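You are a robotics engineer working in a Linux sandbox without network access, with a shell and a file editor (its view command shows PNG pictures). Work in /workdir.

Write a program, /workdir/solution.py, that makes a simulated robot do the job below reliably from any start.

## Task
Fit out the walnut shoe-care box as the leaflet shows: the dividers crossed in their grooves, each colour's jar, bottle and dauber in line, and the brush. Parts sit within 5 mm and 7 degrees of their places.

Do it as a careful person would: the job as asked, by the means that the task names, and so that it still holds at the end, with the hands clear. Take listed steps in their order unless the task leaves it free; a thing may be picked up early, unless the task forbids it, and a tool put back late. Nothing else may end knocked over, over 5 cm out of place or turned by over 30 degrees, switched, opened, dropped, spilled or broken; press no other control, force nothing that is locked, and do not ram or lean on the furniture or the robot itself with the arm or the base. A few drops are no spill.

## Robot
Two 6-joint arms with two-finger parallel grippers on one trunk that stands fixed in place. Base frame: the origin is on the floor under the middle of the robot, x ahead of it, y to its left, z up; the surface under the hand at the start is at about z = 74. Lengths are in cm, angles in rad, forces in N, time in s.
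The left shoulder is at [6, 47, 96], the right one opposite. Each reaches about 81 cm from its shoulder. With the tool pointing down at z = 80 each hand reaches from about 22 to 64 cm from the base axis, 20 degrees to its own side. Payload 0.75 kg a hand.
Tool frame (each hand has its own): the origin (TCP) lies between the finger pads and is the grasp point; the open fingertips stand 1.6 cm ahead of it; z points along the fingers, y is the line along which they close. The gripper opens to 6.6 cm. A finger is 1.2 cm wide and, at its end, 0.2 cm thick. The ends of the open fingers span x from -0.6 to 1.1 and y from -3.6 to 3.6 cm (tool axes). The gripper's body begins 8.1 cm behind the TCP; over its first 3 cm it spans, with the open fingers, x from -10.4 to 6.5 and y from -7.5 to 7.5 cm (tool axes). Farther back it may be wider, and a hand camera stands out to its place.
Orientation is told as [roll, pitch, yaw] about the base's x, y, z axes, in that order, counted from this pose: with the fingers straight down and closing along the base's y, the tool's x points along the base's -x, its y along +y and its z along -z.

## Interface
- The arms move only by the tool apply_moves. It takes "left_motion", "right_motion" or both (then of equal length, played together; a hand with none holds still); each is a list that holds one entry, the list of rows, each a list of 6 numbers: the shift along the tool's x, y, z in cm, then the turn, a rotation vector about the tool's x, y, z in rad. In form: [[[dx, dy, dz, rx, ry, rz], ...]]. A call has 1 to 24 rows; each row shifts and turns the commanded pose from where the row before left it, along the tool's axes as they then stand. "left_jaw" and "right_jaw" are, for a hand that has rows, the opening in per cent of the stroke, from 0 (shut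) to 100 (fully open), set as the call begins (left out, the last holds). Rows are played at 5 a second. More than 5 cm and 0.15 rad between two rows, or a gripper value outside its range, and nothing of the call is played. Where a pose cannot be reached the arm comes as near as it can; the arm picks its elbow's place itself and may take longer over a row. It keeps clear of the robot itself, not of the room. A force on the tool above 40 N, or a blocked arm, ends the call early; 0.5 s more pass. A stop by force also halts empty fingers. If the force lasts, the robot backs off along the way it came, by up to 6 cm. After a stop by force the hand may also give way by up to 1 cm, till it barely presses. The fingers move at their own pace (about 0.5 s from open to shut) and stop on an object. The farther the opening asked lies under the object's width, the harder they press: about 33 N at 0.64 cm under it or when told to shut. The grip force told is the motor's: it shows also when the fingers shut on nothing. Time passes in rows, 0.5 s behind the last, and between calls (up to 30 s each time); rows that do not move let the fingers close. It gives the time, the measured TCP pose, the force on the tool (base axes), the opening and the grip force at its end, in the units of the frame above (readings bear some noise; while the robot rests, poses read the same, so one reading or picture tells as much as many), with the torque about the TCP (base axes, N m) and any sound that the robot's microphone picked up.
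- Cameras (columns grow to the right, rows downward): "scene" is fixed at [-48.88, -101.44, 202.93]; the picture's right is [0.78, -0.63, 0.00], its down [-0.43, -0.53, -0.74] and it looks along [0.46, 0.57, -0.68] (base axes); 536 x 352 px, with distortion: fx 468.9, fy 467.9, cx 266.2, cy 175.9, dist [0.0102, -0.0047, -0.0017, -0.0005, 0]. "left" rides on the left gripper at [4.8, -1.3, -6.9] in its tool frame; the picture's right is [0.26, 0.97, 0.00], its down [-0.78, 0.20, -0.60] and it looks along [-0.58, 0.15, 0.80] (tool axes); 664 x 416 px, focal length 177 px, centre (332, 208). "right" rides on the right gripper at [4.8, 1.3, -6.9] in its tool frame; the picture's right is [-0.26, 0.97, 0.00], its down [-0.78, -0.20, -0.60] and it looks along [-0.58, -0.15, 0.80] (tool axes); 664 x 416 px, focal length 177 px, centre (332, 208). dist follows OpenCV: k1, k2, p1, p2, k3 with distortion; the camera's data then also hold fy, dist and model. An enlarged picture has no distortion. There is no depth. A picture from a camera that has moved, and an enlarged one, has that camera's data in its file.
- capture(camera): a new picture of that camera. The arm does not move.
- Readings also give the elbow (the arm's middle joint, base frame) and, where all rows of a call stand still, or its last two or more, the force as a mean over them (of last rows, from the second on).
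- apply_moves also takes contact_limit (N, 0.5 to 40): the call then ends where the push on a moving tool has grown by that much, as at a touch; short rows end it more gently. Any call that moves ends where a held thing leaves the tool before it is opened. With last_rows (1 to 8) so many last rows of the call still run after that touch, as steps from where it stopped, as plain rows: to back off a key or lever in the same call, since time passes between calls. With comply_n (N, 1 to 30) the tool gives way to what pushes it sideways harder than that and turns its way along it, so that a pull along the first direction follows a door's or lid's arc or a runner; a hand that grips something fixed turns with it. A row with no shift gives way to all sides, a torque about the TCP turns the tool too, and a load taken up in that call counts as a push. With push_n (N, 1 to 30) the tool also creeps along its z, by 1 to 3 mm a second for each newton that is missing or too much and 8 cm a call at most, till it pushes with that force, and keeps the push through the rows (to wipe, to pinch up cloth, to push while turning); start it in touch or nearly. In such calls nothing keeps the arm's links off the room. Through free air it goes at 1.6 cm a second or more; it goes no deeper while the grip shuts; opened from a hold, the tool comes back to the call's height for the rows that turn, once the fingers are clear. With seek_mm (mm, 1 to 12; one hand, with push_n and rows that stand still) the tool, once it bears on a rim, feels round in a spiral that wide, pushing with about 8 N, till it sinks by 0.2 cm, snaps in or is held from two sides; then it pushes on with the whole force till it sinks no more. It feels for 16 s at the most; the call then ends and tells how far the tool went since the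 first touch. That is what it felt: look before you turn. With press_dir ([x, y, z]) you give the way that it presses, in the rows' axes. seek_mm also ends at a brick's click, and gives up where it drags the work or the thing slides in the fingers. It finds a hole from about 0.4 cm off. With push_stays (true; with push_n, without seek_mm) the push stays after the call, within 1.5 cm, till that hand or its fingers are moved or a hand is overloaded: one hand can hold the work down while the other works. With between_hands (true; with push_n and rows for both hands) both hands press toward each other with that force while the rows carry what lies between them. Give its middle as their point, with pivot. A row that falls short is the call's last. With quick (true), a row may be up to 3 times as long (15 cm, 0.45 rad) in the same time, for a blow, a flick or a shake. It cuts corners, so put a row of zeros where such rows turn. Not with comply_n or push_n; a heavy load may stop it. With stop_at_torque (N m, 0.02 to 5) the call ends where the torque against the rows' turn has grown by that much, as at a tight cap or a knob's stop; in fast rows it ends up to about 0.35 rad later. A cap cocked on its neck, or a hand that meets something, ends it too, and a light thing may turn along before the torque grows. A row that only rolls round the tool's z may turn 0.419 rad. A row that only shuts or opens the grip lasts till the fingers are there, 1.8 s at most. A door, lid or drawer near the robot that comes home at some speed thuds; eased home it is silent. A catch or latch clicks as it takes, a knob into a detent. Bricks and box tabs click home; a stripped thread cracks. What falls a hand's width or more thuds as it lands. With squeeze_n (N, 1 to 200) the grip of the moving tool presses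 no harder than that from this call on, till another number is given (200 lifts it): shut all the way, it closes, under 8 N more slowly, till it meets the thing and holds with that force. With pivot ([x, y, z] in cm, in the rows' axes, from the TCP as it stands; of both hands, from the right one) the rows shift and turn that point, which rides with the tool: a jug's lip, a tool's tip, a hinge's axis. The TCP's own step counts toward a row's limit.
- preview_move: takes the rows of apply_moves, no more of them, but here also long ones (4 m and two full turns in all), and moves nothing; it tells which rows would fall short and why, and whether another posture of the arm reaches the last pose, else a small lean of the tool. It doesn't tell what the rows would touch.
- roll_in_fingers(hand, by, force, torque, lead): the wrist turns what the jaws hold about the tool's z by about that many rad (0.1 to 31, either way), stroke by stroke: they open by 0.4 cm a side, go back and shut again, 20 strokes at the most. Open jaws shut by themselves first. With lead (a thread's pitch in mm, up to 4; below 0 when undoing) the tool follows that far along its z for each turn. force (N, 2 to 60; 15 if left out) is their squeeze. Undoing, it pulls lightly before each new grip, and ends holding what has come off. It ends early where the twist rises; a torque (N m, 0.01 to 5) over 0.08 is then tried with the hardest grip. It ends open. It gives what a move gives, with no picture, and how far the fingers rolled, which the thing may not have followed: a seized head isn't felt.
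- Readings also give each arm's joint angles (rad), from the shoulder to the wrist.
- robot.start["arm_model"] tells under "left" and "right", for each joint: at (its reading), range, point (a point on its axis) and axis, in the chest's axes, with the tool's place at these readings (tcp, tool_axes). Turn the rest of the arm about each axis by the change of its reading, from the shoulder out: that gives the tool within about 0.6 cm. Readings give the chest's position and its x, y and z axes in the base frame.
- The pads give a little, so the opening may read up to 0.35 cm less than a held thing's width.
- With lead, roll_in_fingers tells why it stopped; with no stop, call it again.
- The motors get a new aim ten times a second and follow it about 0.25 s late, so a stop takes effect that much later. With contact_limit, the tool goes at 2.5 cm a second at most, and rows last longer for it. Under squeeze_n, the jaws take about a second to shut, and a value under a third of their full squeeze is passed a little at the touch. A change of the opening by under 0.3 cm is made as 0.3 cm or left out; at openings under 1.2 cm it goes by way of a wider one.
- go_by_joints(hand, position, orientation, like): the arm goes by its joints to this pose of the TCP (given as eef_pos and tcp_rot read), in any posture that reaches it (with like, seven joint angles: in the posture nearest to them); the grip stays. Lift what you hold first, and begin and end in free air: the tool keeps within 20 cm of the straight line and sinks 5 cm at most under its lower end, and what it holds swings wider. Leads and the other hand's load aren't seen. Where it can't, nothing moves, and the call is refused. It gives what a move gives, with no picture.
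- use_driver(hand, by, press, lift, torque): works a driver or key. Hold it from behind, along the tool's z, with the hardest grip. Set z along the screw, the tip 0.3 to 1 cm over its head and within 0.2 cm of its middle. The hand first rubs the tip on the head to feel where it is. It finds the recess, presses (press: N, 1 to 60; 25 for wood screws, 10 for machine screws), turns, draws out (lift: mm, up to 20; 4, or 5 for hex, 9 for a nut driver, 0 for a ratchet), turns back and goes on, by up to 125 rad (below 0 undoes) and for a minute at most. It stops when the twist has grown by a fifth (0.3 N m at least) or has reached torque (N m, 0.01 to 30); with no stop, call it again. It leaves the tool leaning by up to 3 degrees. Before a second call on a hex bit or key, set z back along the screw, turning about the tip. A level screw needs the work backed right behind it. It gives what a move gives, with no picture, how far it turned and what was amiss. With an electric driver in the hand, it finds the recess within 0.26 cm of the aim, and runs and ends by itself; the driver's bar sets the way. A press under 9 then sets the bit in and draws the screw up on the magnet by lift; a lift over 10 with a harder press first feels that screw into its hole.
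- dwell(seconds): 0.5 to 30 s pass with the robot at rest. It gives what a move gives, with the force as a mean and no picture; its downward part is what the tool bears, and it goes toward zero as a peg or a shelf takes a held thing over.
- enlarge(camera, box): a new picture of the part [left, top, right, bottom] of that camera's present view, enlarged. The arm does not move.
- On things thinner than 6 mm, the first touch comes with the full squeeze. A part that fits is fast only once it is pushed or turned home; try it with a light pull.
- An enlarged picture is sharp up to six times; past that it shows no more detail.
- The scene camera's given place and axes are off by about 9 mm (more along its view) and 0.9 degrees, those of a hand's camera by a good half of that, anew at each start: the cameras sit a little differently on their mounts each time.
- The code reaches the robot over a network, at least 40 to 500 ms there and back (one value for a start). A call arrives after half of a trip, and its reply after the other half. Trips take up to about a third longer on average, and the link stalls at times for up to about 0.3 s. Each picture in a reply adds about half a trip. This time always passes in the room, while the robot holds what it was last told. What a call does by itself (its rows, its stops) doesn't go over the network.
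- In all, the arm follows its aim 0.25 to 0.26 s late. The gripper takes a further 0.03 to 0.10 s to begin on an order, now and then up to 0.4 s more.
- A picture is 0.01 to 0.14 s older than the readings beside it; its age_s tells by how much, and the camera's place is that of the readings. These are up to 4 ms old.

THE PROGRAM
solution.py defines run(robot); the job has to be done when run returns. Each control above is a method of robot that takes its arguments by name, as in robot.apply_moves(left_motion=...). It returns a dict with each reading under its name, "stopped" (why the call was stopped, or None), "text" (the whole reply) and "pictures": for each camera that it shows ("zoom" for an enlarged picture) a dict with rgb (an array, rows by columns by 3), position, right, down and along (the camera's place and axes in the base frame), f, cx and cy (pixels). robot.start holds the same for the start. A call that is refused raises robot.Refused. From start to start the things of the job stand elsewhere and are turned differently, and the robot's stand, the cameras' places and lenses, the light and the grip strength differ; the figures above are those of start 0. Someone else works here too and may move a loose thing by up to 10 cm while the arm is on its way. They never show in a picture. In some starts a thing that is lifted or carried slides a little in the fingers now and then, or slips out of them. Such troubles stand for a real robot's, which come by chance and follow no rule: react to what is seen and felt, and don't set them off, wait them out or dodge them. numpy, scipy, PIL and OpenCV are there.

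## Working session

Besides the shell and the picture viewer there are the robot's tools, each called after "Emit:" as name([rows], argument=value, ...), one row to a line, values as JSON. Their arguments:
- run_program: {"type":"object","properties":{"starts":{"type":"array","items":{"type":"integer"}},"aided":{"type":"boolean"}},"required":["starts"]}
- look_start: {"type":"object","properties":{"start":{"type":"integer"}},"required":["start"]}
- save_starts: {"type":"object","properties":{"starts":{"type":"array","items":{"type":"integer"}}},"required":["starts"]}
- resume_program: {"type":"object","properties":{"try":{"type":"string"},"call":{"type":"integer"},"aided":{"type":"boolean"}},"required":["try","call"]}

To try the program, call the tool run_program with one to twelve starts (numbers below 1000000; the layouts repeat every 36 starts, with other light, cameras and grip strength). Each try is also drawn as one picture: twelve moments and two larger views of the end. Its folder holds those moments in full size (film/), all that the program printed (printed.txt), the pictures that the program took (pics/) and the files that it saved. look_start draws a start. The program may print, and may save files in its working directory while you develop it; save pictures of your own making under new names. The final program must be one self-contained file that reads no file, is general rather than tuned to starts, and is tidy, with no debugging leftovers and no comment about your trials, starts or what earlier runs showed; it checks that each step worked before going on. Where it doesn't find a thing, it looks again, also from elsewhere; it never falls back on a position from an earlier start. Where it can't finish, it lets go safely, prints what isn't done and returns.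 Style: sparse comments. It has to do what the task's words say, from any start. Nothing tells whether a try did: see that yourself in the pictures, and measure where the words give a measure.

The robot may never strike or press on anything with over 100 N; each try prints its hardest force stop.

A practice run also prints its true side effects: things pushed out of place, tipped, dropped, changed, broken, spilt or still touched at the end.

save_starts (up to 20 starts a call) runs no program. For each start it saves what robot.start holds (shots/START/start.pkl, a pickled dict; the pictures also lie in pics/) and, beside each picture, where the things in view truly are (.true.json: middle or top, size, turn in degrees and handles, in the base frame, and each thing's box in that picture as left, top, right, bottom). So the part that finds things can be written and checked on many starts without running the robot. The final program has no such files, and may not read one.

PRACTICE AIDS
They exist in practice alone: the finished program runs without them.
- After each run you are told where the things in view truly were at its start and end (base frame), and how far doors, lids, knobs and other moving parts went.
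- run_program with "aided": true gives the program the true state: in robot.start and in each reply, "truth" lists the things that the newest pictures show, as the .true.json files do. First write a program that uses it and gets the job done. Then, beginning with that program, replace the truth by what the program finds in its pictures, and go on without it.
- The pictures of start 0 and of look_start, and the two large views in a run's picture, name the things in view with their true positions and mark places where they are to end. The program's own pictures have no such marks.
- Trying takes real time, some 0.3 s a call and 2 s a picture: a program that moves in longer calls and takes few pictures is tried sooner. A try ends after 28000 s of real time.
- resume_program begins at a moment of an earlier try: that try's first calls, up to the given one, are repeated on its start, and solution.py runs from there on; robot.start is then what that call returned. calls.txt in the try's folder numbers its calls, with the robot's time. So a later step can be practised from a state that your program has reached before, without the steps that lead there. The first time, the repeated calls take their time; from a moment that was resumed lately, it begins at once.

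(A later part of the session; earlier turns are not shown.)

```bash
cd /workdir && cat src/h_job.py
```

```text
# ---------------------------------------------------------------- the job

def skew(grasp):
    """How far the fingers are canted against the faces of a brush or a divider."""
    return abs(grasp[1, 1] * grasp[2, 1])


class Job:
    def __init__(self, robot):
        self.bench = Bench(robot)
        self.planner = Planner(self.bench)
        self.checked, self.detours = [], 0

    def close_on(self, arm, leg, goal):
        arm.grip(0)
        print("   opening", arm.opening, gap(arm.tool, goal).round(3))  # dbg
        if not -0.45 < arm.opening - leg.grips.width < 0.25 + skew(leg.grasp):
            self.planner.failures.append((arm.hand, goal))
            raise Mishap("the fingers missed the %s" % leg.part.kind.name)

    def pick(self, leg):
        bench, arm, part, kind = self.bench, leg.arm, leg.part, leg.part.kind
        bench.call(arm)
        arm.jaw, self.detours = OPEN, 0
        T = bench.where(part) @ leg.turns[0]
        tip = carry(T @ leg.grasp, (PAD, 0, TIP))[2]
        above = max(1.0, (carry(T, kind.balls[:, :3])[:, 2] + kind.balls[:, 3]).max() - tip) + 0.6
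        bench.travel(arm, arm.angles(shifted(T @ leg.grasp, (above + 2.5) * UP))[0])
        shot = bench.shoot(arm)
        bench.check_box(shot)
        T = bench.where(part) @ leg.turns[0]
        score, seen = bench.measure_either(part, T, [shot], 0.3, 0.0 if T[2, 2] > 0.999 else 0.03)
        print("  pick", kind.name, arm.hand, "score", round(score, 2), "off", gap(T, seen).round(2), "lean", round(math.degrees(math.asin(leg.grasp[0, 2]))), "cost", round(leg.cost, 1), "relay" * leg.relay, "spare" * (leg.seat is None))  # dbg
        if score < (0.21 if kind.flat else 0.27) - 0.02 * (SEARCHES - part.searches):
            part.T = None
            raise Mishap("the %s isn't where it was" % kind.name)
        bench.put(part, seen)
        if not bench.roll_call(shot, part) or seen[:3, 2] @ T[:3, 2] < 0.9:
            raise Mishap("something has moved")
        goal = seen @ leg.grasp
        arm.jaw = min(OPEN, leg.grips.gape + 2.5 * skew(leg.grasp))
        goal = shifted(goal, max(0, TABLE + 0.05 - carry(goal, arm.balls[:, :3])[:, 2].min()) * UP)
        arm.glide(shifted(goal, above * UP))
        arm.settle(goal, CONTACT, 0.15)
        arm.descend(goal, CONTACT)
        grasp = inv(seen) @ arm.tool
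        print("   down", gap(arm.tool, goal).round(3))  # dbg
        self.close_on(arm, leg, goal)
        grasp = grasp @ pose((0, carry(inv(grasp), carry(leg.grasp, CONTACT))[1], 0))
        arm.held, arm.grips = (part, grasp), leg.grips
        part.T, part.searches, part.vain = None, SEARCHES, []
        arm.glide(shifted(arm.tool, LIFT * UP), 1.2, False)
        self.see_held(arm, bench.shoot(arm), trim=False)

    def drag(self, leg):
        """Presses two fingertips on a lying divider and draws it along; it is then looked for anew."""
        bench, arm, part, route = self.bench, leg.arm, leg.part, leg.route
        bench.call(arm)
        arm.jaw = SPREAD
        bench.travel(arm, arm.angles(shifted(route[0], 5 * UP))[0])
        shot = bench.shoot(arm)
        bench.check_box(shot)
        score, seen = bench.measure(part, part.T, [shot], 0.3, 0.03)
        route = shifted(route, (carry(seen, part.kind.middle) - part.last) * (score > 0.2))
        print("  drag", part.kind.name, arm.hand, "score", round(score, 2), "cost", round(leg.cost, 1), part.last.round(1), (route[-1, :3, 3] - route[0, :3, 3]).round(1), len(route))  # dbg
        arm.glide(shifted(route[0], 0.8 * UP), 1.5)
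        arm.settle(route[0], CONTACT, 0.15)
        part.T, part.last, part.vain = None, part.last + route[-1, :3, 3] - route[0, :3, 3], []
        route = shifted(route, (TABLE - 0.2 - carry(route[0], (PAD, 0, TIP))[2]) * UP)
        arm.glide(route[0], 0.8, False)
        print("   pressed", gap(arm.tool, route[0]).round(2), arm.reply[arm.hand + "_ft_force"])  # dbg
        arm.follow(arm.angles(route)[0], 0.8, False)
        print("   dragged", gap(arm.tool, route[-1]).round(2), arm.reply[arm.hand + "_ft_force"])  # dbg
        arm.glide(shifted(arm.tool, 5 * UP), 1.0, False)

    def hand_over(self, giver, leg):
        bench, taker, part = self.bench, leg.arm, leg.part
        bench.call(giver)
        bench.travel(giver, giver.angles(leg.seat.T @ giver.held[1])[0])
        self.see_held(giver, bench.shoot(giver))
        T = giver.load @ leg.turns[0]
        taker.jaw, bench.busy = OPEN, taker
        bench.travel(taker, taker.angles(backed(T @ leg.grasp, STAGE))[0])
        try:
            taker.jaw = leg.grips.gape
            for distance in (4.5, 2.0):
                taker.glide(backed(T @ leg.grasp, distance), 1.5)
                score, seen = bench.measure_either(part, T, [bench.shoot(taker)], 0.35, 0.03)
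                print("  take", part.kind.name, taker.hand, "score", round(score, 2), "off", gap(T, seen).round(2), "cost", round(leg.cost, 1))  # dbg
                if score < 0.25 or seen[:3, 2] @ T[:3, 2] < 0.9:
                    giver.held = part, giver.held[1] if score < 0.25 else inv(seen) @ giver.tool
                    raise Mishap("the %s isn't held as it seemed" % part.kind.name)
                T = seen
            taker.glide(T @ leg.grasp, 1.0)
            taker.settle(T @ leg.grasp, CONTACT)
            self.close_on(taker, leg, T @ leg.grasp)
        except Mishap:
            taker.grip(leg.grips.gape)
            taker.glide(backed(taker.tool, STAGE), 1.5, False)
            raise
        taker.held, taker.grips, giver.held = (part, leg.grasp), leg.grips, None
        giver.grip(min(OPEN, giver.opening + 1.2))
        giver.glide(backed(giver.tool, 6), 1.5, False)
        bench.call(taker)
        self.see_held(taker, bench.shoot(taker))

    def see_held(self, arm, shot, trim=True):
        """Measures how the part sits in the fingers, by a picture of either hand. Without trim, only a real slide counts."""
        (part, grasp), tool, T, own = arm.held, arm.tool, arm.load, shot.arm is arm
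        cant = 0.15 * skew(grasp) * (not part.kind.round)
        blockers, fits = self.bench.things() + [(GRIPPER, tool)] * (not own), []
        for scale in (1, 4):
            shifts, turns = (0.2 * scale, 0.05, 0.2 * scale), (0.015 + cant * scale, 0.04 * scale, 0.012)
            if not own:
                shifts, turns = (0.12, 0, 0.12), (0, 0.04 * scale, 0)
            freedom = loose(carry(tool, CONTACT), shifts, turns, tool[:3, :3])
            fits.append(fit([(shot, part.kind.shape, T)], freedom, blockers))
        slid = fits[1].score > fits[0].score + 0.05
        found = fits[int(slid)]
        print("   lifted" if not trim else "   held" if own else "   watched", [round(float(f.score), 2) for f in fits], found.count, gap(inv(tool) @ T, inv(tool) @ found.motion @ T).round(3))  # dbg
        if found.score > 0.2 and (trim or slid):
            arm.held = part, inv(found.motion @ T) @ tool

    def aim(self, leg, depth, watched):
        """Looks at the seat and at the part in the fingers, and hovers just over the seat. Gives the tool's pose that seats the part."""
        bench, arm = self.bench, leg.arm
        for _ in range(4):
            if watched:
                side = bench.watch(arm, arm.load[:3, 3] + UP)
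                box_there = bench.check_box(side)
            shot = bench.shoot(arm)
            self.see_held(arm, shot)
            box = bench.check_box(shot)
            if watched:
                side.camera = box @ inv(box_there) @ side.camera
                self.see_held(arm, side)
            if not bench.roll_call(shot) and not leg.seat.boxed:
                raise Mishap("something has moved")
            goal = (box @ leg.seat.T if leg.seat.boxed else leg.seat.T) @ leg.turns[1] @ arm.held[1]
            if np.linalg.norm(gap(arm.tool, goal)[3:]) < 0.1:
                arm.glide(shifted(goal, (depth + 0.5) * UP), 1.0)
                return goal
            self.approach(leg, depth)
        raise Mishap("the %s doesn't stay put in the fingers" % leg.part.kind.name)

    def approach(self, leg, depth):
        arm = leg.arm
        other = self.planner.onward(arm, leg.seat)
        if not np.isfinite(other.cost):
            raise Mishap("the %s can't be put down as it is held" % leg.part.kind.name)
        leg.turns = other.turns
        goal = self.bench.where(leg.seat) @ leg.turns[1] @ arm.held[1]
        self.bench.call(arm)
        self.bench.travel(arm, arm.angles(shifted(goal, (depth + 1.8) * UP))[0])

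    def work_in(self, arm, goal, start, end, rows, sway):
        """Lowers the part from one height over its seat to another, swaying it lightly so that it finds its way."""
        part, grasp = arm.held
        foot = inv(grasp)[:3, 3]
        axes = (goal @ inv(grasp))[:2, :2]
        light = arm.nimble(arm.angles(goal)[0], foot)
        sway = sway * np.array([1, 1, 0.0 if part.kind.round else 0.08])
        path = [arm.now]
        for k in range(1, rows + 1):
            wave = sway * np.sin(2 * np.pi * k / np.array([17, 7.3, 11.5])) * min(1, (rows - k) / 2)
            c = arm.angles(shifted(goal, (start + (end - start) * k / rows) * UP))[0]
            path.append(c + light @ np.r_[axes @ wave[:2], wave[2]])
        arm.track(np.array(path))
        print("   work", round(start, 1), round(end, 1), "left", round(arm.height(goal, CONTACT), 2), gap(arm.tool, goal).round(3))  # dbg
        return arm.height(goal, CONTACT)

    def insert(self, arm, goal, depth, attempt):
        """Works a divider or a dauber into its narrow seat, and tells whether it went home."""
        sway = (0.12, 0.18, 0.25)[attempt % 3]
        arm.settle(goal, inv(arm.held[1])[:3, 3], 0.06)
        print("   hover", gap(arm.tool, shifted(goal, (depth + 0.5) * UP)).round(3))  # dbg
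        if (self.work_in(arm, goal, depth + 0.3, depth - 0.6, 20, sway) > depth - 0.2
                or self.work_in(arm, goal, depth - 0.6, depth - 1.1, 14, sway) > depth - 0.6):
            return False
        left = self.work_in(arm, goal, depth - 1.1, -0.3, 18, 0.08)
        return left < 0.2 or left < 1.3 and self.work_in(arm, goal, -0.3, -0.7, 18, 0.15) < 0.2

    def lower(self, arm, goal, sway):
        arm.settle(goal, inv(arm.held[1])[:3, 3], 0.1)
        arm.glide(shifted(goal, -0.2 * UP), 0.8, False)
        print("   down", gap(arm.tool, goal).round(3))  # dbg
        return arm.height(goal, CONTACT) < 0.1 or self.work_in(arm, goal, -0.2, -0.6, 8, sway) < 1.0

    def place(self, leg):
        bench, arm, part, kind = self.bench, leg.arm, leg.part, leg.part.kind
        depth = RIM - FLOOR if leg.seat.boxed else 0.0
        self.approach(leg, depth)
        narrow = leg.seat.boxed and kind.size[1] < 3
        hidden = kind in DAUBERS and not -0.2 < -arm.held[1][2, 0] < 0.6
        for attempt in range(4):
            goal = self.aim(leg, depth, narrow and (hidden or attempt > 0))
            if self.insert(arm, goal, depth, attempt) if narrow else self.lower(arm, goal, 0.1 * leg.seat.boxed):
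                break
            arm.glide(shifted(goal, (depth + 1.8) * UP), 1.0, False)
            bench.calibration.unsettle(0.1, 0.005)
        else:
            self.planner.failures.append((arm.hand, goal))
            self.planner.misses[arm, leg.seat] += 1
            raise Mishap("the %s doesn't go down" % kind.name)
        bench.calibration.unsettle(0.05, 0.002)
        bench.put(part, bench.where(leg.seat) @ leg.turns[1])
        part.seat = None if leg.relay else leg.seat
        self.release(arm)
        shot, bench.just_found = bench.anchor(bench.shoot(arm)), False
        print("  placed", kind.name, gap(bench.where(part), bench.measure(part, bench.where(part), [shot], 0.25, 0.03)[1]).round(2))  # dbg
        if bench.measure(part, bench.where(part), [shot], 0.25, 0.03)[0] < 0.25:
            part.T = part.seat = None
        elif not leg.seat.boxed:
            bench.put(part, bench.measure(part, bench.where(part), [shot])[1])

    def release(self, arm):
        width, arm.held = arm.opening, None
        arm.grip(min(OPEN, width + 1.0))
        steps = np.array([shifted(arm.tool, rise * UP) for rise in np.arange(2.8, 7)])
        arm.glide(steps[np.minimum(self.bench.room(steps, gripper_balls(arm.side, OPEN))[0], 0.2).argmax()], 1.0, False)
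        arm.jaw = OPEN
        arm.glide(shifted(arm.tool, 2.4 * UP), 2.0)

    def inspect(self, parts):
        """Checks seated parts from several sides; one that is out of place is taken as loose again."""
        bench, shots = self.bench, []
        for _ in range(4):
            target = np.mean([bench.where(part)[:3, 3] for part in parts], 0)
            shots.append(bench.anchor(bench.view(target + 3 * UP, 16, shots)))
            if len(shots) > 1:
                found = [(part, *bench.measure(part, bench.where(part), shots, 0.2, 0.03)) for part in parts]
                for part, score, seen in found: print("  inspect", part.kind.name, round(score, 2), np.round(part.seat.offset(inv(bench.box) @ seen), 3))  # dbg
                found = [(part, score, seen) for part, score, seen in found if score < 0.3 or not part.seat.holds(inv(bench.box) @ seen)]
                parts = [part for part, _, _ in found]
                if not parts:
                    return True
        for part, score, seen in found:
            print("UNSEATED", part.kind.name)  # dbg
            bench.put(part, seen)
            part.seat, part.T = None, part.T if score >= 0.3 else None
        return False

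    def abandon(self, arm):
        """Lays the held part down on a free spot, whichever way up."""
        bench, part, balls = self.bench, arm.held[0], arm.balls
        height = TABLE + (balls[:, 2] + balls[:, 3]).max() + 0.1
        spots = grid(np.arange(bench.ground.front, 60, 3.0), np.arange(-36, 37, 3.0), np.arange(8) * np.pi / 4)
        tools = np.array([tool_pose((x, y, height), azimuth) for x, y, azimuth in spots])
        free, depth = bench.room(shifted(tools, 2 * UP), balls)
        goal = tools[(arm.strain(tools) + depth - 4 * free + 5 * ~bench.ground.bears(tools, balls[-len(part.kind.balls):])).argmin()]
        bench.call(arm)
        bench.travel(arm, arm.angles(shifted(goal, 2 * UP))[0])
        arm.glide(goal, 1.0, False)
        part.last = carry(arm.load, part.kind.middle)
        self.release(arm)

    def open_seats(self, step):
        return [seat for seat in step if not any(part.seat is seat for part in self.bench.parts)]

    def pass_on(self, arm, step):
        """Deals with a part that is in the hand with no leg under way."""
        part = arm.held[0]
        goals = [seat for seats in STEPS for seat in self.open_seats(seats) if seat.kind is part.kind]
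        self.detours += 1
        leg = self.planner.go_on(arm, goals, goals[0] in step) if self.detours < 7 else Leg()
        if not np.isfinite(leg.cost):
            print("ABANDON", part.kind.name)  # dbg
            self.abandon(arm)
        elif leg.arm is arm:
            self.place(leg)
        else:
            self.hand_over(arm, leg)

    def advance(self):
        """Takes the next step, and tells whether there was one left."""
        bench, planner = self.bench, self.planner
        step = next((step for step in STEPS if self.open_seats(step) or step not in self.checked), [])
        seats = self.open_seats(step)
        for arm in bench.arms:
            if arm.held:
                self.pass_on(arm, step)
                return True
        for part in bench.parts:
            if part.T is None and part.searches:
                bench.locate(part)
        if not step:
            return False
        if not seats:
            if self.inspect([part for part in bench.parts if part.seat in step or part.seat and part.kind.round and step is STEPS[-1]]):
                self.checked.append(step)
            return True
        leg = planner.next_leg(seats)
        if leg is None:
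            doubtful = [part for part in bench.parts if part.searches and not part.seat and any(part.kind is seat.kind for seat in seats)]
            for part in doubtful:
                part.T = None
            return bool(doubtful)
        if leg.route is not None:
            self.drag(leg)
            return True
        try:
            self.pick(leg)
        except Mishap:
            leg.part.vain += [] if leg.arm.held else [leg.part.last]
            leg.part.T = leg.part.T if len(leg.part.vain) % 2 else None
            raise
        if leg.seat:
            self.place(leg)
        return True

    def recover(self, trouble):
        """Gets the busy arm clear and finds out what the hands still hold. Tells whether the work can go on."""
        bench, busy = self.bench, self.bench.busy
        if isinstance(trouble, Stopped):
            self.planner.failures.append((busy.hand, busy.tool))
        for arm in bench.arms:
            if arm.held:
                held, part = arm.held, arm.held[0]
                part.last, arm.held = carry(arm.load, part.kind.middle), None
                arm.grip(0)
                arm.held = held if arm.opening > arm.grips.width - 0.45 else None
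        if busy.held:
            busy.glide(shifted(busy.tool, max(1.0, TABLE + RIM + 2 - busy.load[2, 3]) * UP), 1.0, False)
        elif busy.jaw < OPEN:
            self.release(busy)
        elif isinstance(trouble, Stopped):
            busy.glide(shifted(busy.tool, 3 * UP), 1.0, False)
        return not isinstance(trouble, BoxMoved) or bench.relocate_box() or bench.relocate_box()

    def finish(self):
        """Empties the hands and takes them clear."""
        for arm in self.bench.arms:
            if arm.held:
                self.abandon(arm)
        for arm in self.bench.arms:
            self.bench.busy = arm
            self.bench.park(arm)
        return False

    def persist(self, step, turns):
        """Repeats a step, through mishaps, for as long as it has something to do."""
        trouble = None
        for _ in range(turns):
            try:
                if trouble and not self.recover(trouble):
                    return
                trouble = None
                if not step():
                    return
            except (Mishap, np.linalg.LinAlgError) as mishap:
                trouble = mishap
                print("Recovering: %s." % str(mishap).split(";")[0])
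                print("MISHAP", trouble, "opening", self.bench.busy.opening, self.bench.busy.tool[:3, 3].round(1))  # dbg

    def run(self):
        self.persist(lambda: not self.bench.survey(), 3)
        if self.bench.ground:
            self.persist(self.advance, 120)
        else:
            print("The box wasn't found.")
        self.persist(self.finish, 4)
        missing = [seat.kind.name for step in STEPS for seat in self.open_seats(step)]
        if missing:
            print("Not in place:", ", ".join(missing))
        else:
            print("The box is fitted out." if STEPS[-1] in self.checked else "The last check of the box is missing.")
```

```bash
cd /workdir && cat src/g_plan.py && cat src/d_arm.py
```

```text
# ---------------------------------------------------------------- planning

LIFT, STAGE = 4.4, 9.0  # how far a part is raised after a pick, and from how far a hand comes to take one over
HANDOVER = 12.0
SPREAD = 5.8  # fingertips this far apart miss a divider's slots


class Seat:
    """A place for a part, in the box's frame if it lies in the box."""

    def __init__(self, kind, T, boxed=True):
        self.kind, self.T, self.boxed = kind, T, boxed

    def offset(self, T):
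        """How far a part's middle lies from its place, and by what angle it is turned out of it."""
        D = inv(self.T) @ T
        angle = math.atan2(np.linalg.norm(D[:2, 2]), D[2, 2])
        if not self.kind.round:
            angle = math.hypot(angle, math.atan2(D[1, 0], abs(D[0, 0])))
        return np.linalg.norm(carry(D, self.kind.middle) - self.kind.middle), angle

    def holds(self, T):
        shift, angle = self.offset(T)
        return shift < (0.42 if self.kind.size[1] > 3 else 0.32) and angle < 0.1


STEPS = [[Seat(LONG, planar(*CROSS, FLOOR, np.pi / 2))],
         [Seat(SHORT, planar(CROSS[0], y, FLOOR, 0)) for y in GROOVES],
         [Seat(kind, pose((JAR_ROW, y, FLOOR))) for kind, y in zip(JARS, COLUMNS)],
         [Seat(kind, pose((BOTTLE_ROW, y, FLOOR))) for kind, y in zip(BOTTLES, COLUMNS)],
         [Seat(kind, pose((HOLE_ROW, y, FLOOR))) for kind, y in zip(DAUBERS, COLUMNS)],
         [Seat(BRUSH, pose((0, BAY, FLOOR)))]]


class Leg:
    """One pick and one placing: the arm, its grasp in the part's frame, and the part's turns at both ends. Or a drag along a route."""

    def __init__(self, cost=np.inf, part=None, seat=None, arm=None, grips=None, grasp=None, turns=None, route=None):
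        self.cost, self.part, self.seat, self.arm, self.grips, self.grasp, self.turns = cost, part, seat, arm, grips, grasp, turns
        self.route, self.relay = route, False


def cheapest(legs):
    return min(legs, key=lambda leg: leg.cost, default=Leg())


def routes(cells, passable):
    """The shortest ways from the middle of a grid to its passable cells, as lists of their numbers, the nearest first."""
    numbers = {cells[k]: k for k in np.flatnonzero(passable)}
    found = [[numbers.pop((0, 0))]] if (0, 0) in numbers else []
    for route in found:
        i, j = cells[route[-1]]
        found += [route + [numbers.pop((i + a, j + b))] for a, b in grid((0, 1, -1), (0, 1, -1)) if (i + a, j + b) in numbers]
    return found


class Planner:
    """Chooses arms and grasps. A part gets to its seat at once, by way of a station, or from hand to hand."""

    def __init__(self, bench):
        self.bench, self.known = bench, {}
        self.failures, self.misses = [], collections.Counter()

    def costs(self, arm, part, T, grips, grasp=None, more=()):
        """The cost of holding the part at T, for each of its turns and grasps."""
        tools = T @ part.kind.turns[:, None] @ (grips.poses if grasp is None else grasp)
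        cost = 0.7 * arm.strain(tools) + 0.3 * arm.strain(shifted(tools, LIFT * UP)) + 1.5 * (1 + tools[..., 2, 2])
        cost[(np.abs(tools[..., 2, 1]) > grips.slant) | (tools[..., 2, 2] > -0.4 + 0.2 * (grasp is not None))] = np.inf
        fair = np.isfinite(cost)
        if fair.any():
            balls = gripper_balls(arm.side, grips.gape)
            body = balls[:, 3] > 1.5
            balls[~body, 3] *= 1 if grips is part.kind.grips else 0.5
            fingers, depth = self.bench.room(tools[fair], balls[~body], part, more)
            rest, deeper = self.bench.room(tools[fair], balls[body], part, more)
            cost[fair] += (8 * np.maximum(0.5 - fingers, 0) ** 2 + 2 * np.maximum(1.5 - rest, 0) ** 2 + 0.15 * np.maximum(depth, deeper)
                           + np.where((fingers < -0.15) | (rest < 0.1), np.inf, 0))
            for hand, tool in self.failures:
                if hand == arm.hand:
                    cost[fair] += 1.5 * np.exp(-((tools[fair] - tool) ** 2 * (20, 20, 20, 1)).sum((1, 2)) / 4)
        return cost

    def options(self, arm, part, T):
        key = arm.hand, id(part), T.tobytes()
            self.known[key] = self.costs(arm, part, T, part.kind.grips)

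    def leg(self, part, source, seat):
        kind, legs = part.kind, []
        for arm in self.bench.arms:
            pick, place = self.options(arm, part, source), self.options(arm, part, self.bench.where(seat))
            cost = pick.min(0) + place.min(0) + kind.grips.awkward + 3 * self.misses[arm, seat]
            g = cost.argmin()
            legs.append(Leg(cost[g], part, seat, arm, kind.grips, kind.grips.poses[g], kind.turns[[pick[:, g].argmin(), place[:, g].argmin()]]))
        return cheapest(legs)

    def lift(self, part, T):
        """The leg that takes up a part at T by a spare grasp, for the other hand."""
        kind, legs = part.kind, []
        for arm in self.bench.arms:
            cost = self.costs(arm, part, T, kind.spare) + kind.spare.awkward + HANDOVER
            t, g = np.unravel_index(cost.argmin(), cost.shape)
            legs.append(Leg(cost[t, g], part, None, arm, kind.spare, kind.spare.poses[g], kind.turns[[t]]))
        return cheapest(legs)

    def press(self, arm, part, T):
        """The tool's poses that put both fingertips on a lying divider at each of the places T, and their costs."""
        bench, balls = self.bench, gripper_balls(arm.side, SPREAD)
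        spots = carry(T, [part.kind.middle])[:, 0] + 0.4 * UP
        ways = grid(heading(T[0, :3, 0]) + np.array([-np.pi / 2, np.pi / 2]), np.arange(-0.4, 0.7, 0.2))
        tools = np.array([tool_pose((0, 0, 0), *way) @ pose((-PAD, 0, -TIP)) for way in ways])
        tools = np.array([shifted(tools, spot) for spot in spots])
        free = bench.room(shifted(tools, UP), balls[balls[:, 3] > 0.4], part)[0].reshape(len(T), -1)
        return tools, arm.strain(tools) + 2 * (1 + tools[..., 2, 2]) + np.where(free < 0.1, np.inf, 2 * np.maximum(1 - free, 0))

    def drag(self, part):
        """The leg that draws a lying divider, under two fingertips, to where the fingers get round it better, if there is one."""
        bench, kind, T = self.bench, part.kind, self.bench.where(part)
        if not kind.flat or part.boxed or abs(T[2, 1]) < 0.5:
            return None
        cells, yaw = grid(range(-16, 17), range(-12, 13)), heading(T[:3, 0])
        moves = np.array([pose(shift) for shift in carry(planar(0, 0, 0, yaw), np.c_[cells, np.zeros(len(cells))])])
        level = planar(*carry(T, kind.middle)[:2], TABLE + 0.3, yaw) @ pose(R=turn([np.pi / 2, 0, 0])) @ pose(-kind.middle)
        places, ends, here = moves @ T, moves @ level, len(cells) // 2
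        on_way, at_end = (np.array([shape.distance(carry(inv(where) @ poses, kind.balls[:, :3])).min(1) for shape, where in bench.things(part)])
                          for poses in (places, ends))
        X, tight = carry(places, kind.balls[:, :3]), 2 * np.clip(2 - at_end.min(0), 0, 2.5)
        risk = bench.ground.height(X.reshape(-1, 3)).reshape(len(cells), -1).max(1) + np.maximum(bench.ground.front - 1 - X[..., 0].min(1), 0)
        passable = (on_way > np.minimum(on_way[:, [here]], 0.6) - 0.15).all(0) & (risk <= risk[here])
        least, best = self.lift(part, T).cost + tight[here] + 2 * len(part.vain) - 1, None
        for arm in bench.arms:
            tools, cost = self.press(arm, part, places)
            way = (cost[here] + 0.3 * np.median(np.minimum(cost[passable], 10), 0)).argmin()
            for route in routes(cells, passable & np.isfinite(cost[:, way])):
                end = route[-1]
                total = cost[route, way].max() + 0.1 * len(route) + tight[end]
                if len(route) > 2 and tight[end] < 3 and total + HANDOVER < least:
                    total += self.lift(part, ends[end]).cost
                    if total < least:
                        least, best = total, Leg(total, part, arm=arm, route=tools[route, way])
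        return best

    def stations(self, part):
        """Free places where the part can wait for another grasp."""
        bench, kind = self.bench, part.kind
        seats = STEPS[4] if kind in DAUBERS else STEPS[2] + STEPS[3] if kind.round else []
        seats = [s for s in seats if not bench.crowded(part, bench.where(s))]
        if kind in DAUBERS:
            return seats
        yaws = [0] if kind.round else np.arange(6) * np.pi / 6
        spots = np.array([planar(x, y, TABLE, yaw) for x, y, yaw in grid(np.arange(bench.ground.front, 60, 3.0), np.arange(-27, 28, 3.0), yaws)])
        spots = spots[bench.ground.bears(spots, kind.balls) & (bench.room(shifted(spots, 2 * UP), kind.balls, part)[0] > 1.5)]
        reach = np.max([np.linalg.norm(spots[:, :3, 3] - arm.links.shoulder, axis=1) for arm in bench.arms], 0)
        return seats + [Seat(kind, T, False) for T in spots[np.argsort(reach, kind="stable")][:8 if kind.round else 30]]

    def by_way_of(self, part, station, goals):
        """What it costs to stop at a station, and to go on from there."""
        toll = 2.5 if part.kind in JARS + BOTTLES else 4.0
        return toll + cheapest(self.leg(part, self.bench.where(station), seat) for seat in goals).cost

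    def plan(self, part, seat, direct=True):
        """The first leg of the easiest way to the seat."""
        source = self.bench.where(part)
        best = self.leg(part, source, seat) if direct else Leg()
        for station in self.stations(part) if best.cost > 4 else ():
            first = self.leg(part, source, station)
            if station is not seat and first.cost + 2.5 < best.cost:
                first.cost, first.relay = first.cost + self.by_way_of(part, station, [seat]), True
                best = cheapest([best, first])
        return cheapest([best, self.drag(part) or self.lift(part, source)]) if direct and best.cost > HANDOVER else best

    def onward(self, arm, seat):
        """The leg that takes the held part, as it sits in the fingers, to a seat."""
        part, grasp = arm.held
        cost = self.costs(arm, part, self.bench.where(seat), arm.grips, grasp)[:, 0] + 3 * self.misses[arm, seat]
        return Leg(cost.min(), part, seat, arm, arm.grips, grasp, part.kind.turns[[0, cost.argmin()]])

    def meeting_poses(self, giver):
        """Poses of the held part between the arms, with what they cost the giver."""
        bench, (part, grasp) = self.bench, giver.held
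        angles = grid(-giver.side * np.radians(np.arange(0, 121, 20)), np.radians(np.arange(0, 91, 15)), np.radians(np.arange(0, 360, 20)))
        tools = np.array([tool_pose((0, 0, 0), *a) for a in angles])
        tools = shifted(tools, -carry(tools @ inv(grasp), [part.kind.middle])[:, 0])
        tools = np.concatenate([shifted(tools, point) for point in grid((32, 40), [0], (TABLE + 15, TABLE + 22))])
        cost = giver.strain(tools) + giver.strain(backed(tools, 6)) + np.maximum(0.3 + giver.side * tools[:, 1, 2], 0) * 10
        tools, cost = tools[cost < 3], cost[cost < 3]
        free, depth = bench.room(tools, giver.balls)
        return tools @ inv(grasp), cost + 2 * np.maximum(3 - free, 0) + depth + 0.03 * (tools[:, 2, 3] - TABLE)

    def handover(self, giver, grips, onward):
        """The leg in which the other hand takes the held part in the air, given what each of its grasps costs from then on."""
        bench, (part, grasp), taker = self.bench, giver.held, self.bench.other(giver)
        places, base = self.meeting_poses(giver)
        theirs, mine = gripper_balls(giver.side, giver.opening + 1.2), gripper_balls(taker.side, grips.gape)
        points, legs = carry(np.array([grasp, backed(grasp, 3)]), theirs[:, :3]), []
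        for g, turned in grid(np.flatnonzero(np.isfinite(onward)), part.kind.turns[::1 + part.kind.round]):
            tool = turned @ grips.poses[g]
            own = carry(np.array([backed(tool, d) for d in (0, 2, 5)]), mine[:, :3])
            space = (np.linalg.norm(own[:, :, None, None] - points, axis=-1) - mine[:, 3, None, None] - theirs[:, 3]).min(axis=(0, 2, 3))
            tight = 3 * np.maximum(np.where(mine[:, 3] > 1.5, 2.5, 1.2) - space, 0).max() ** 2
            if space.min() > 0.4 and len(places):
                tools = places @ tool
                cost = base + taker.strain(tools) + taker.strain(backed(tools, STAGE)) + np.maximum(0.3 + taker.side * tools[:, 1, 2], 0) * 10
                few = np.argsort(cost)[:6]
                free, depth = bench.room(tools[few], mine)
                cost = cost[few] + 2 * np.maximum(3 - free, 0) + depth + onward[g] + grips.awkward[g] + tight
                legs.append(Leg(cost.min(), part, Seat(part.kind, places[few[cost.argmin()]], False), taker, grips, grips.poses[g], [turned]))
        return cheapest(legs)

    def go_on(self, arm, goals, due):
        """The next leg for a held part. Its goals may be taken now only if they are due."""
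        self.known, part, taker = {}, arm.held[0], self.bench.other(arm)
        kind, direct = part.kind, goals if due else []
        stops = [(seat, 0.0) for seat in direct] + [(s, self.by_way_of(part, s, goals)) for s in self.stations(part) if s not in direct]
        best = Leg()
        for seat, later in stops if arm.grips is kind.grips else ():
            leg = self.onward(arm, seat)
            leg.cost, leg.relay = leg.cost + min(later, 40), seat not in direct
            best = cheapest([best, leg])
        if best.cost > 25 and stops:
            onward = np.min([self.options(taker, part, self.bench.where(seat)).min(0) + later for seat, later in stops], 0)
            best = cheapest([best, self.handover(arm, kind.grips, onward + HANDOVER)])
        return best if best.cost < 60 else self.handover(arm, kind.spare, np.zeros(len(kind.spare.poses)))

    def bars(self, seats, part):
        """Tells whether filling the seats would put a loose part out of the hands' reach."""
        bench, grips = self.bench, part.kind.grips
        if part.T is None or part.seat:
            return False
        coming = [(seat.kind.shape, bench.where(seat)) for seat in seats]
        now, later = (np.min([self.costs(arm, part, bench.where(part), grips, more=more) + grips.awkward for arm in bench.arms])
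                      for more in ((), coming))
        return later > now + 2

    def next_leg(self, seats):
        """Among the open seats of a step, those whose parts have to change hands come first."""
        self.known = {}
        brush = self.bench.parts[-1]
        if seats[0].kind in DAUBERS and self.bars(seats, brush):
            leg = self.plan(brush, STEPS[-1][0], direct=False)
            if np.isfinite(leg.cost):
                return leg
        legs = [self.plan(part, seat) for seat in seats for part in self.bench.parts
                if part.kind is seat.kind and part.T is not None and part.seat is None]
        legs = [leg for leg in legs if np.isfinite(leg.cost)]
        waiting = [leg for leg in legs if leg.part.boxed]
        relays = [leg for leg in legs if leg.relay]
        if seats[0].kind is SHORT or not legs:
            return min(waiting or legs, key=lambda leg: leg.cost, default=None)
        return max(waiting or relays or legs, key=lambda leg: leg.cost)


# ---------------------------------------------------------------- arms

JOINTS = [0, 1, 3, 4, 5, 6]
LINK_TO_TOOL = np.array([[0.0, 0, 1], [0, 1, 0], [-1, 0, 0]])
STRAIGHTEST = 0.25
OPEN = 6.6
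DECK = np.array([14.0, 82.0])  # x and z of the front edge of the robot's own body
WRIST = np.array([(5, 0, -8, 2), (-8, 0, -10.8, 2.8), (0, 5.9, -6, 2.3), (0, -5.9, -6, 2.3), (0, 5.2, -9.6, 2.6), (0, -5.2, -9.6, 2.6),
                  (0, 0, -14, 4), (0, 0, -20, 4)])


def spin(axis, angle):
    R = np.zeros(np.shape(angle) + (3, 3))
    i, j = (axis + 1) % 3, (axis + 2) % 3
    R[..., axis, axis] = 1
    R[..., i, i] = R[..., j, j] = np.cos(angle)
    R[..., j, i] = np.sin(angle)
    R[..., i, j] = -np.sin(angle)
    return R


class Linkage:
    """Closed-form kinematics in the angles waist, shoulder, elbow bend, forearm roll, wrist pitch, roll."""

    def __init__(self, model, chest):
        points = carry(chest, np.array(model["point"])[JOINTS])
        tool = chest @ pose(model["tcp"], Rotation.from_matrix(np.array(model["tool_axes"]).T).as_matrix())
        self.shoulder = points[1]
        self.upper, self.fore = np.linalg.norm(points[2] - points[1]), np.linalg.norm(points[4] - points[2])
        self.hand = np.linalg.norm(tool[:3, 3] - points[4])
        c, _ = self.solve(tool)
        fore = spin(2, c[0]) @ spin(1, c[1] + c[2])
        axes = [UP, fore[:, 1], fore[:, 1], fore[:, 0], (fore @ spin(0, c[3]))[:, 1], tool[:3, 2]]
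        self.sign = np.sign((np.array(model["axis"])[JOINTS] @ chest[:3, :3].T * axes).sum(1))
        self.zero = c - self.sign * np.array(model["at"])[JOINTS]
        self.low, self.high = np.sort(np.array(model["range"])[JOINTS].T * self.sign + self.zero, axis=0)

    def forward(self, c):
        c = np.asarray(c, float)
        upper = spin(2, c[..., 0]) @ spin(1, c[..., 1])
        fore = upper @ spin(1, c[..., 2])
        hand = fore @ spin(0, c[..., 3]) @ spin(1, c[..., 4]) @ spin(0, c[..., 5])
        T = np.zeros(c.shape[:-1] + (4, 4))
        T[..., :3, :3], T[..., 3, 3] = hand @ LINK_TO_TOOL, 1
        T[..., :3, 3] = self.shoulder + self.upper * upper[..., 0] + self.fore * fore[..., 0] + self.hand * hand[..., 0]
        return T

    def solve(self, T):
        """The angles for a pose, and by how much the arm falls short of it."""
        w = T[..., :3, 3] - self.hand * T[..., :3, 2] - self.shoulder
        radius, reach = np.hypot(w[..., 0], w[..., 1]), np.linalg.norm(w, axis=-1)
        a, b = self.upper, self.fore
        bend = np.arccos(np.clip((reach ** 2 - a * a - b * b) / (2 * a * b), -1, math.cos(STRAIGHTEST)))
        short = np.maximum(reach - np.sqrt(a * a + b * b + 2 * a * b * np.cos(bend)), 0)
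        waist = np.arctan2(w[..., 1], w[..., 0])
        lift = -np.arctan2(w[..., 2], radius) - np.arctan2(b * np.sin(bend), a + b * np.cos(bend))
        M = np.swapaxes(spin(2, waist) @ spin(1, lift + bend), -1, -2) @ T[..., :3, :3] @ LINK_TO_TOOL.T
        return np.stack([waist, lift, bend, np.arctan2(M[..., 1, 0], -M[..., 2, 0]),
                         np.arccos(np.clip(M[..., 0, 0], -1, 1)), np.arctan2(M[..., 0, 1], M[..., 0, 2])], -1), short


def picture_pose(picture):
    axes = np.array([picture["right"], picture["down"], picture["along"]]).T
    return pose(picture["position"], Rotation.from_matrix(axes).as_matrix())


class Mishap(Exception):
    """A step didn't work as planned."""


class Stopped(Mishap):
    """A move ended early."""


class BoxMoved(Mishap):
    """A picture doesn't show the box where it should."""


class Arm:
    """One arm: its calibration, and moves that allow for the friction in its joints."""

    def __init__(self, robot, hand):
        self.robot, self.hand = robot, hand
        start = robot.start
        self.links = Linkage(start["arm_model"][hand], pose(start["chest position"], np.array(start["chest axes"]).T))
        self.side = np.sign(self.links.shoulder[1])
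        self.error = np.zeros(12)  # joint offsets, the fingers' shift, the camera's turn
        self.band = np.array([1.4, 23, 5, 1.5, 4, 2]) / 1000  # half of what each joint's friction swallows
        self.lessons = 0
        self.cast = np.ones(3)
        self.level = 150.0
        self.jaw, self.held, self.grips = OPEN, None, None
        self.note(start)
        self.command = self.links.forward(self.now + self.lead(self.now, np.zeros(6)))
        self.mount = self.given_mount = inv(self.reading) @ picture_pose(start["pictures"][hand])

    def note(self, reply):
        self.reply = reply
        R = Rotation.from_euler("xyz", reply[self.hand + "_tcp_rot"]).as_matrix() @ DOWN_TOOL
        self.reading = pose(reply[self.hand + "_eef_pos"], R)
        self.opening = reply[self.hand + "_opening"]

    def capture(self):
        """A picture, with the angles and the opening. The arm creeps on after a move, so its pose is read anew."""
        picture = self.robot.capture(camera=self.hand)["pictures"][self.hand]
        self.reading = picture_pose(picture) @ inv(self.given_mount)
        return picture, self.now, self.opening

    def true_pose(self, c, error=None):
        error = self.error if error is None else error
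        return self.links.forward(c + error[:6]) @ pose(error[6:9])

    def camera(self, c, error=None):
        error = self.error if error is None else error
        return self.true_pose(c, error) @ about((PAD, 0, TIP), error[9:]) @ self.mount

    def angles(self, T):
        c, short = self.links.solve(T @ pose(-self.error[6:9]))
        return c - self.error[:6], short

    @property
    def now(self):
        return self.links.solve(self.reading)[0]

    @property
    def tool(self):
        return self.true_pose(self.now)

    @property
    def load(self):
        """The pose of the held part."""
        return self.tool @ inv(self.held[1])

    @property
    def balls(self):
        """The gripper and what it holds, in the tool's frame."""
        balls = gripper_balls(self.side, max(self.opening, self.jaw))
        if self.held:
            part, grasp = self.held
            balls = np.vstack([balls, np.c_[carry(inv(grasp), part.kind.balls[:, :3]), part.kind.balls[:, 3]]])
        return balls

    def strain(self, T):
        """How awkward poses are for this arm; infinite where it can't take them."""
        c, short = self.angles(T)
        margin = np.minimum(c - self.links.low, self.links.high - c).min(-1)
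        bend, pitch = c[..., 2], c[..., 4]
        deck = (np.linalg.norm(np.maximum(carry(T, WRIST[:, :3])[..., ::2] - DECK, 0), axis=-1) - WRIST[:, 3]).min(-1)
        fair = (short < 1e-6) & (margin > 0.01) & (bend > STRAIGHTEST + 0.02) & (pitch > 0.17) & (np.abs(c[..., 3]) < 2.1) & (deck > 3.8)
        cost = 8 * np.maximum(0.95 - bend, 0) ** 2 + 6 * np.maximum(0.7 - pitch, 0) ** 2 + np.maximum(bend - 2, 0) ** 2
        cost += 0.3 * c[..., 3] ** 2 + 0.04 * c[..., 5] ** 2 + 2 * np.maximum(5.3 - deck, 0) ** 2
        cost += 150 * np.maximum(0.055 - margin, 0) + 50 * np.maximum(0.38 - bend, 0) + 50 * np.maximum(0.32 - pitch, 0)
        return np.where(fair, cost, np.inf)

    def lead(self, c, way):
        """How far the command has to run ahead. The shoulder's friction in lifting grows with the arm's reach."""
        reach = self.links.upper * math.cos(c[1]) + self.links.fore * math.cos(c[1] + c[2])
        lead = way * self.band
        lead[1] = (way[1] - 1) * self.band[1] * max(0.3, (reach - 12) / 42)
        return lead

    def learn(self, miss, way):
        """The commanded pose can't be read: what a free move missed by corrects its estimate, and that of the friction."""
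        miss = np.clip(miss, -0.02, 0.02) * (way != 0)
        gain = np.maximum((0.3, 0.5, 0.35, 0.2, 0.2, 0.2), 0.6 / (1 + 0.3 * self.lessons))
        rate = np.full(6, 0.05)
        gain[1], rate[1] = (gain[1], 0) if way[1] > 0 else (0.08, 0.2)
        self.command = self.links.forward(self.links.solve(self.command)[0] - gain * miss)
        self.band = np.clip(self.band + rate * way * miss, 0, (0.005, 0.04, 0.012, 0.006, 0.008, 0.006))
        self.lessons += 1

    def play(self, poses):
        """Sends commanded poses, one a row."""
        for first in range(0, len(poses), 24):
            rows, before = [], self.command
            for T in poses[first:first + 24]:
                step = inv(before) @ T
                rows.append(np.r_[step[:3, 3], turn_of(step[:3, :3])].tolist())
                before = T
            orders = {self.hand + "_motion": [rows], self.hand + "_jaw": float(np.clip(self.jaw / OPEN * 100, 0, 100))}
            try:
                self.note(self.robot.apply_moves(**orders))
            except self.robot.Refused as refusal:
                raise Mishap(str(refusal)) from refusal
            self.command = before
            if self.reply["stopped"] or "out of reach" in self.reply["text"]:
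                self.command, self.lessons = self.reading, 0
                raise Stopped(self.reply["stopped"] or "a pose is out of reach")
            if self.held and self.opening < self.grips.width - 0.45:
                raise Stopped("the part has left the fingers")

    def drive(self, commands):
        """Sends commanded angles, one set a row, with rows between where a step is too long."""
        poses, before = [], self.command
        for T in self.links.forward(commands):
            d = gap(before, T)
            parts = math.ceil(max(np.linalg.norm(d[:3]) / 4.8, np.linalg.norm(d[3:]) / 0.145, 1e-9))
            poses += [between(before, T, (k + 1) / parts) for k in range(parts)]
            before = T
        self.play(poses)

    def track(self, rows):
        """Moves through angles, one set a row, and gives the way that each joint turned last."""
        commands, anchor, way = [], rows[0], np.zeros(6)
        for c in rows[1:]:
            turned = np.abs(c - anchor) > 0.001
            way, anchor = np.where(turned, np.sign(c - anchor), way), np.where(turned, c, anchor)
            commands.append(c + self.lead(c, way))
        self.drive(commands + commands[-1:])
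        return way

    def follow(self, path, pace=4.0, free=True):
        path = np.unwrap(np.vstack([self.now, path]), axis=0)
        steps = np.diff(path, axis=0)
        lengths = np.maximum(np.linalg.norm(np.diff(self.links.forward(path)[:, :3, 3], axis=0), axis=1),
                             np.maximum(28 * np.linalg.norm(steps, axis=1), 1e-6))
        along, marks = np.r_[0, np.cumsum(lengths)], [0.0]
        while marks[-1] < along[-1]:
            marks.append(marks[-1] + min(pace, 0.3 * pace + 0.7 * marks[-1], 0.15 * pace + 0.45 * (along[-1] - marks[-1])))
        way = self.track(np.array([np.interp(marks, along, joint) for joint in path.T]).T)
        if free and self.reply[self.hand + "_ft_force"][2] < 10:
            self.learn(path[-1] - self.now, way)

    def nimble(self, c, point):
        """Angles that shift a point of the tool by 1 cm in x and in y, or turn it about the vertical, by waist and wrist alone."""
        here = self.true_pose(c) @ pose(point)
        slopes = np.array([gap(here, self.true_pose(c + 1e-4 * e) @ pose(point)) for e in np.eye(6)]).T / 1e-4
        weights = np.array([1, 1, 0.1, 1, 1, 8])[:, None]
        light = slopes * weights * (1, 0, 0, 1, 1, 1)
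        return (np.linalg.solve(light.T @ light + 0.3 * np.eye(6), light.T) * weights.T)[:, [0, 1, 5]]

    def glide(self, T, pace=2.0, free=True):
        """Moves the tool along a straight line to a true pose."""
        here = self.tool
        count = 1 + int(np.linalg.norm(T[:3, 3] - here[:3, 3]) / 1.5)
        self.follow(self.angles(np.array([between(here, T, (k + 1) / count) for k in range(count)]))[0], pace, free)

    def settle(self, T, point, across=0.1, tries=3):
        """Trims the level place of a point of the tool, and its heading, without turning the heavy joints back."""
        for _ in range(tries):
            d = gap(self.tool @ pose(point), T @ pose(point))
            if math.hypot(d[0], d[1]) < across and abs(d[5]) < 0.008:
                return
            self.follow([self.now + self.nimble(self.now, point) @ d[[0, 1, 5]]])

    def height(self, T, point):
        return (carry(self.tool, point) - carry(T, point))[2]

    def descend(self, T, point, across=0.1):
        """Comes down to a pose in two steps, so that the friction is known for the last."""
        for _ in range(2):
            for rest in (0.45, 0.05, 0.0):
                if self.height(T, point) > rest + 0.15:
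                    self.glide(shifted(T, rest * UP), 1.0)
            self.settle(T, point, across)
            if self.height(T, point) > -0.25:
                return
            self.glide(shifted(T, 1.0 * UP), 1.0)
        self.glide(T, 1.0)

    def grip(self, width):
        self.jaw = width
        self.play([self.command] * 2)
```

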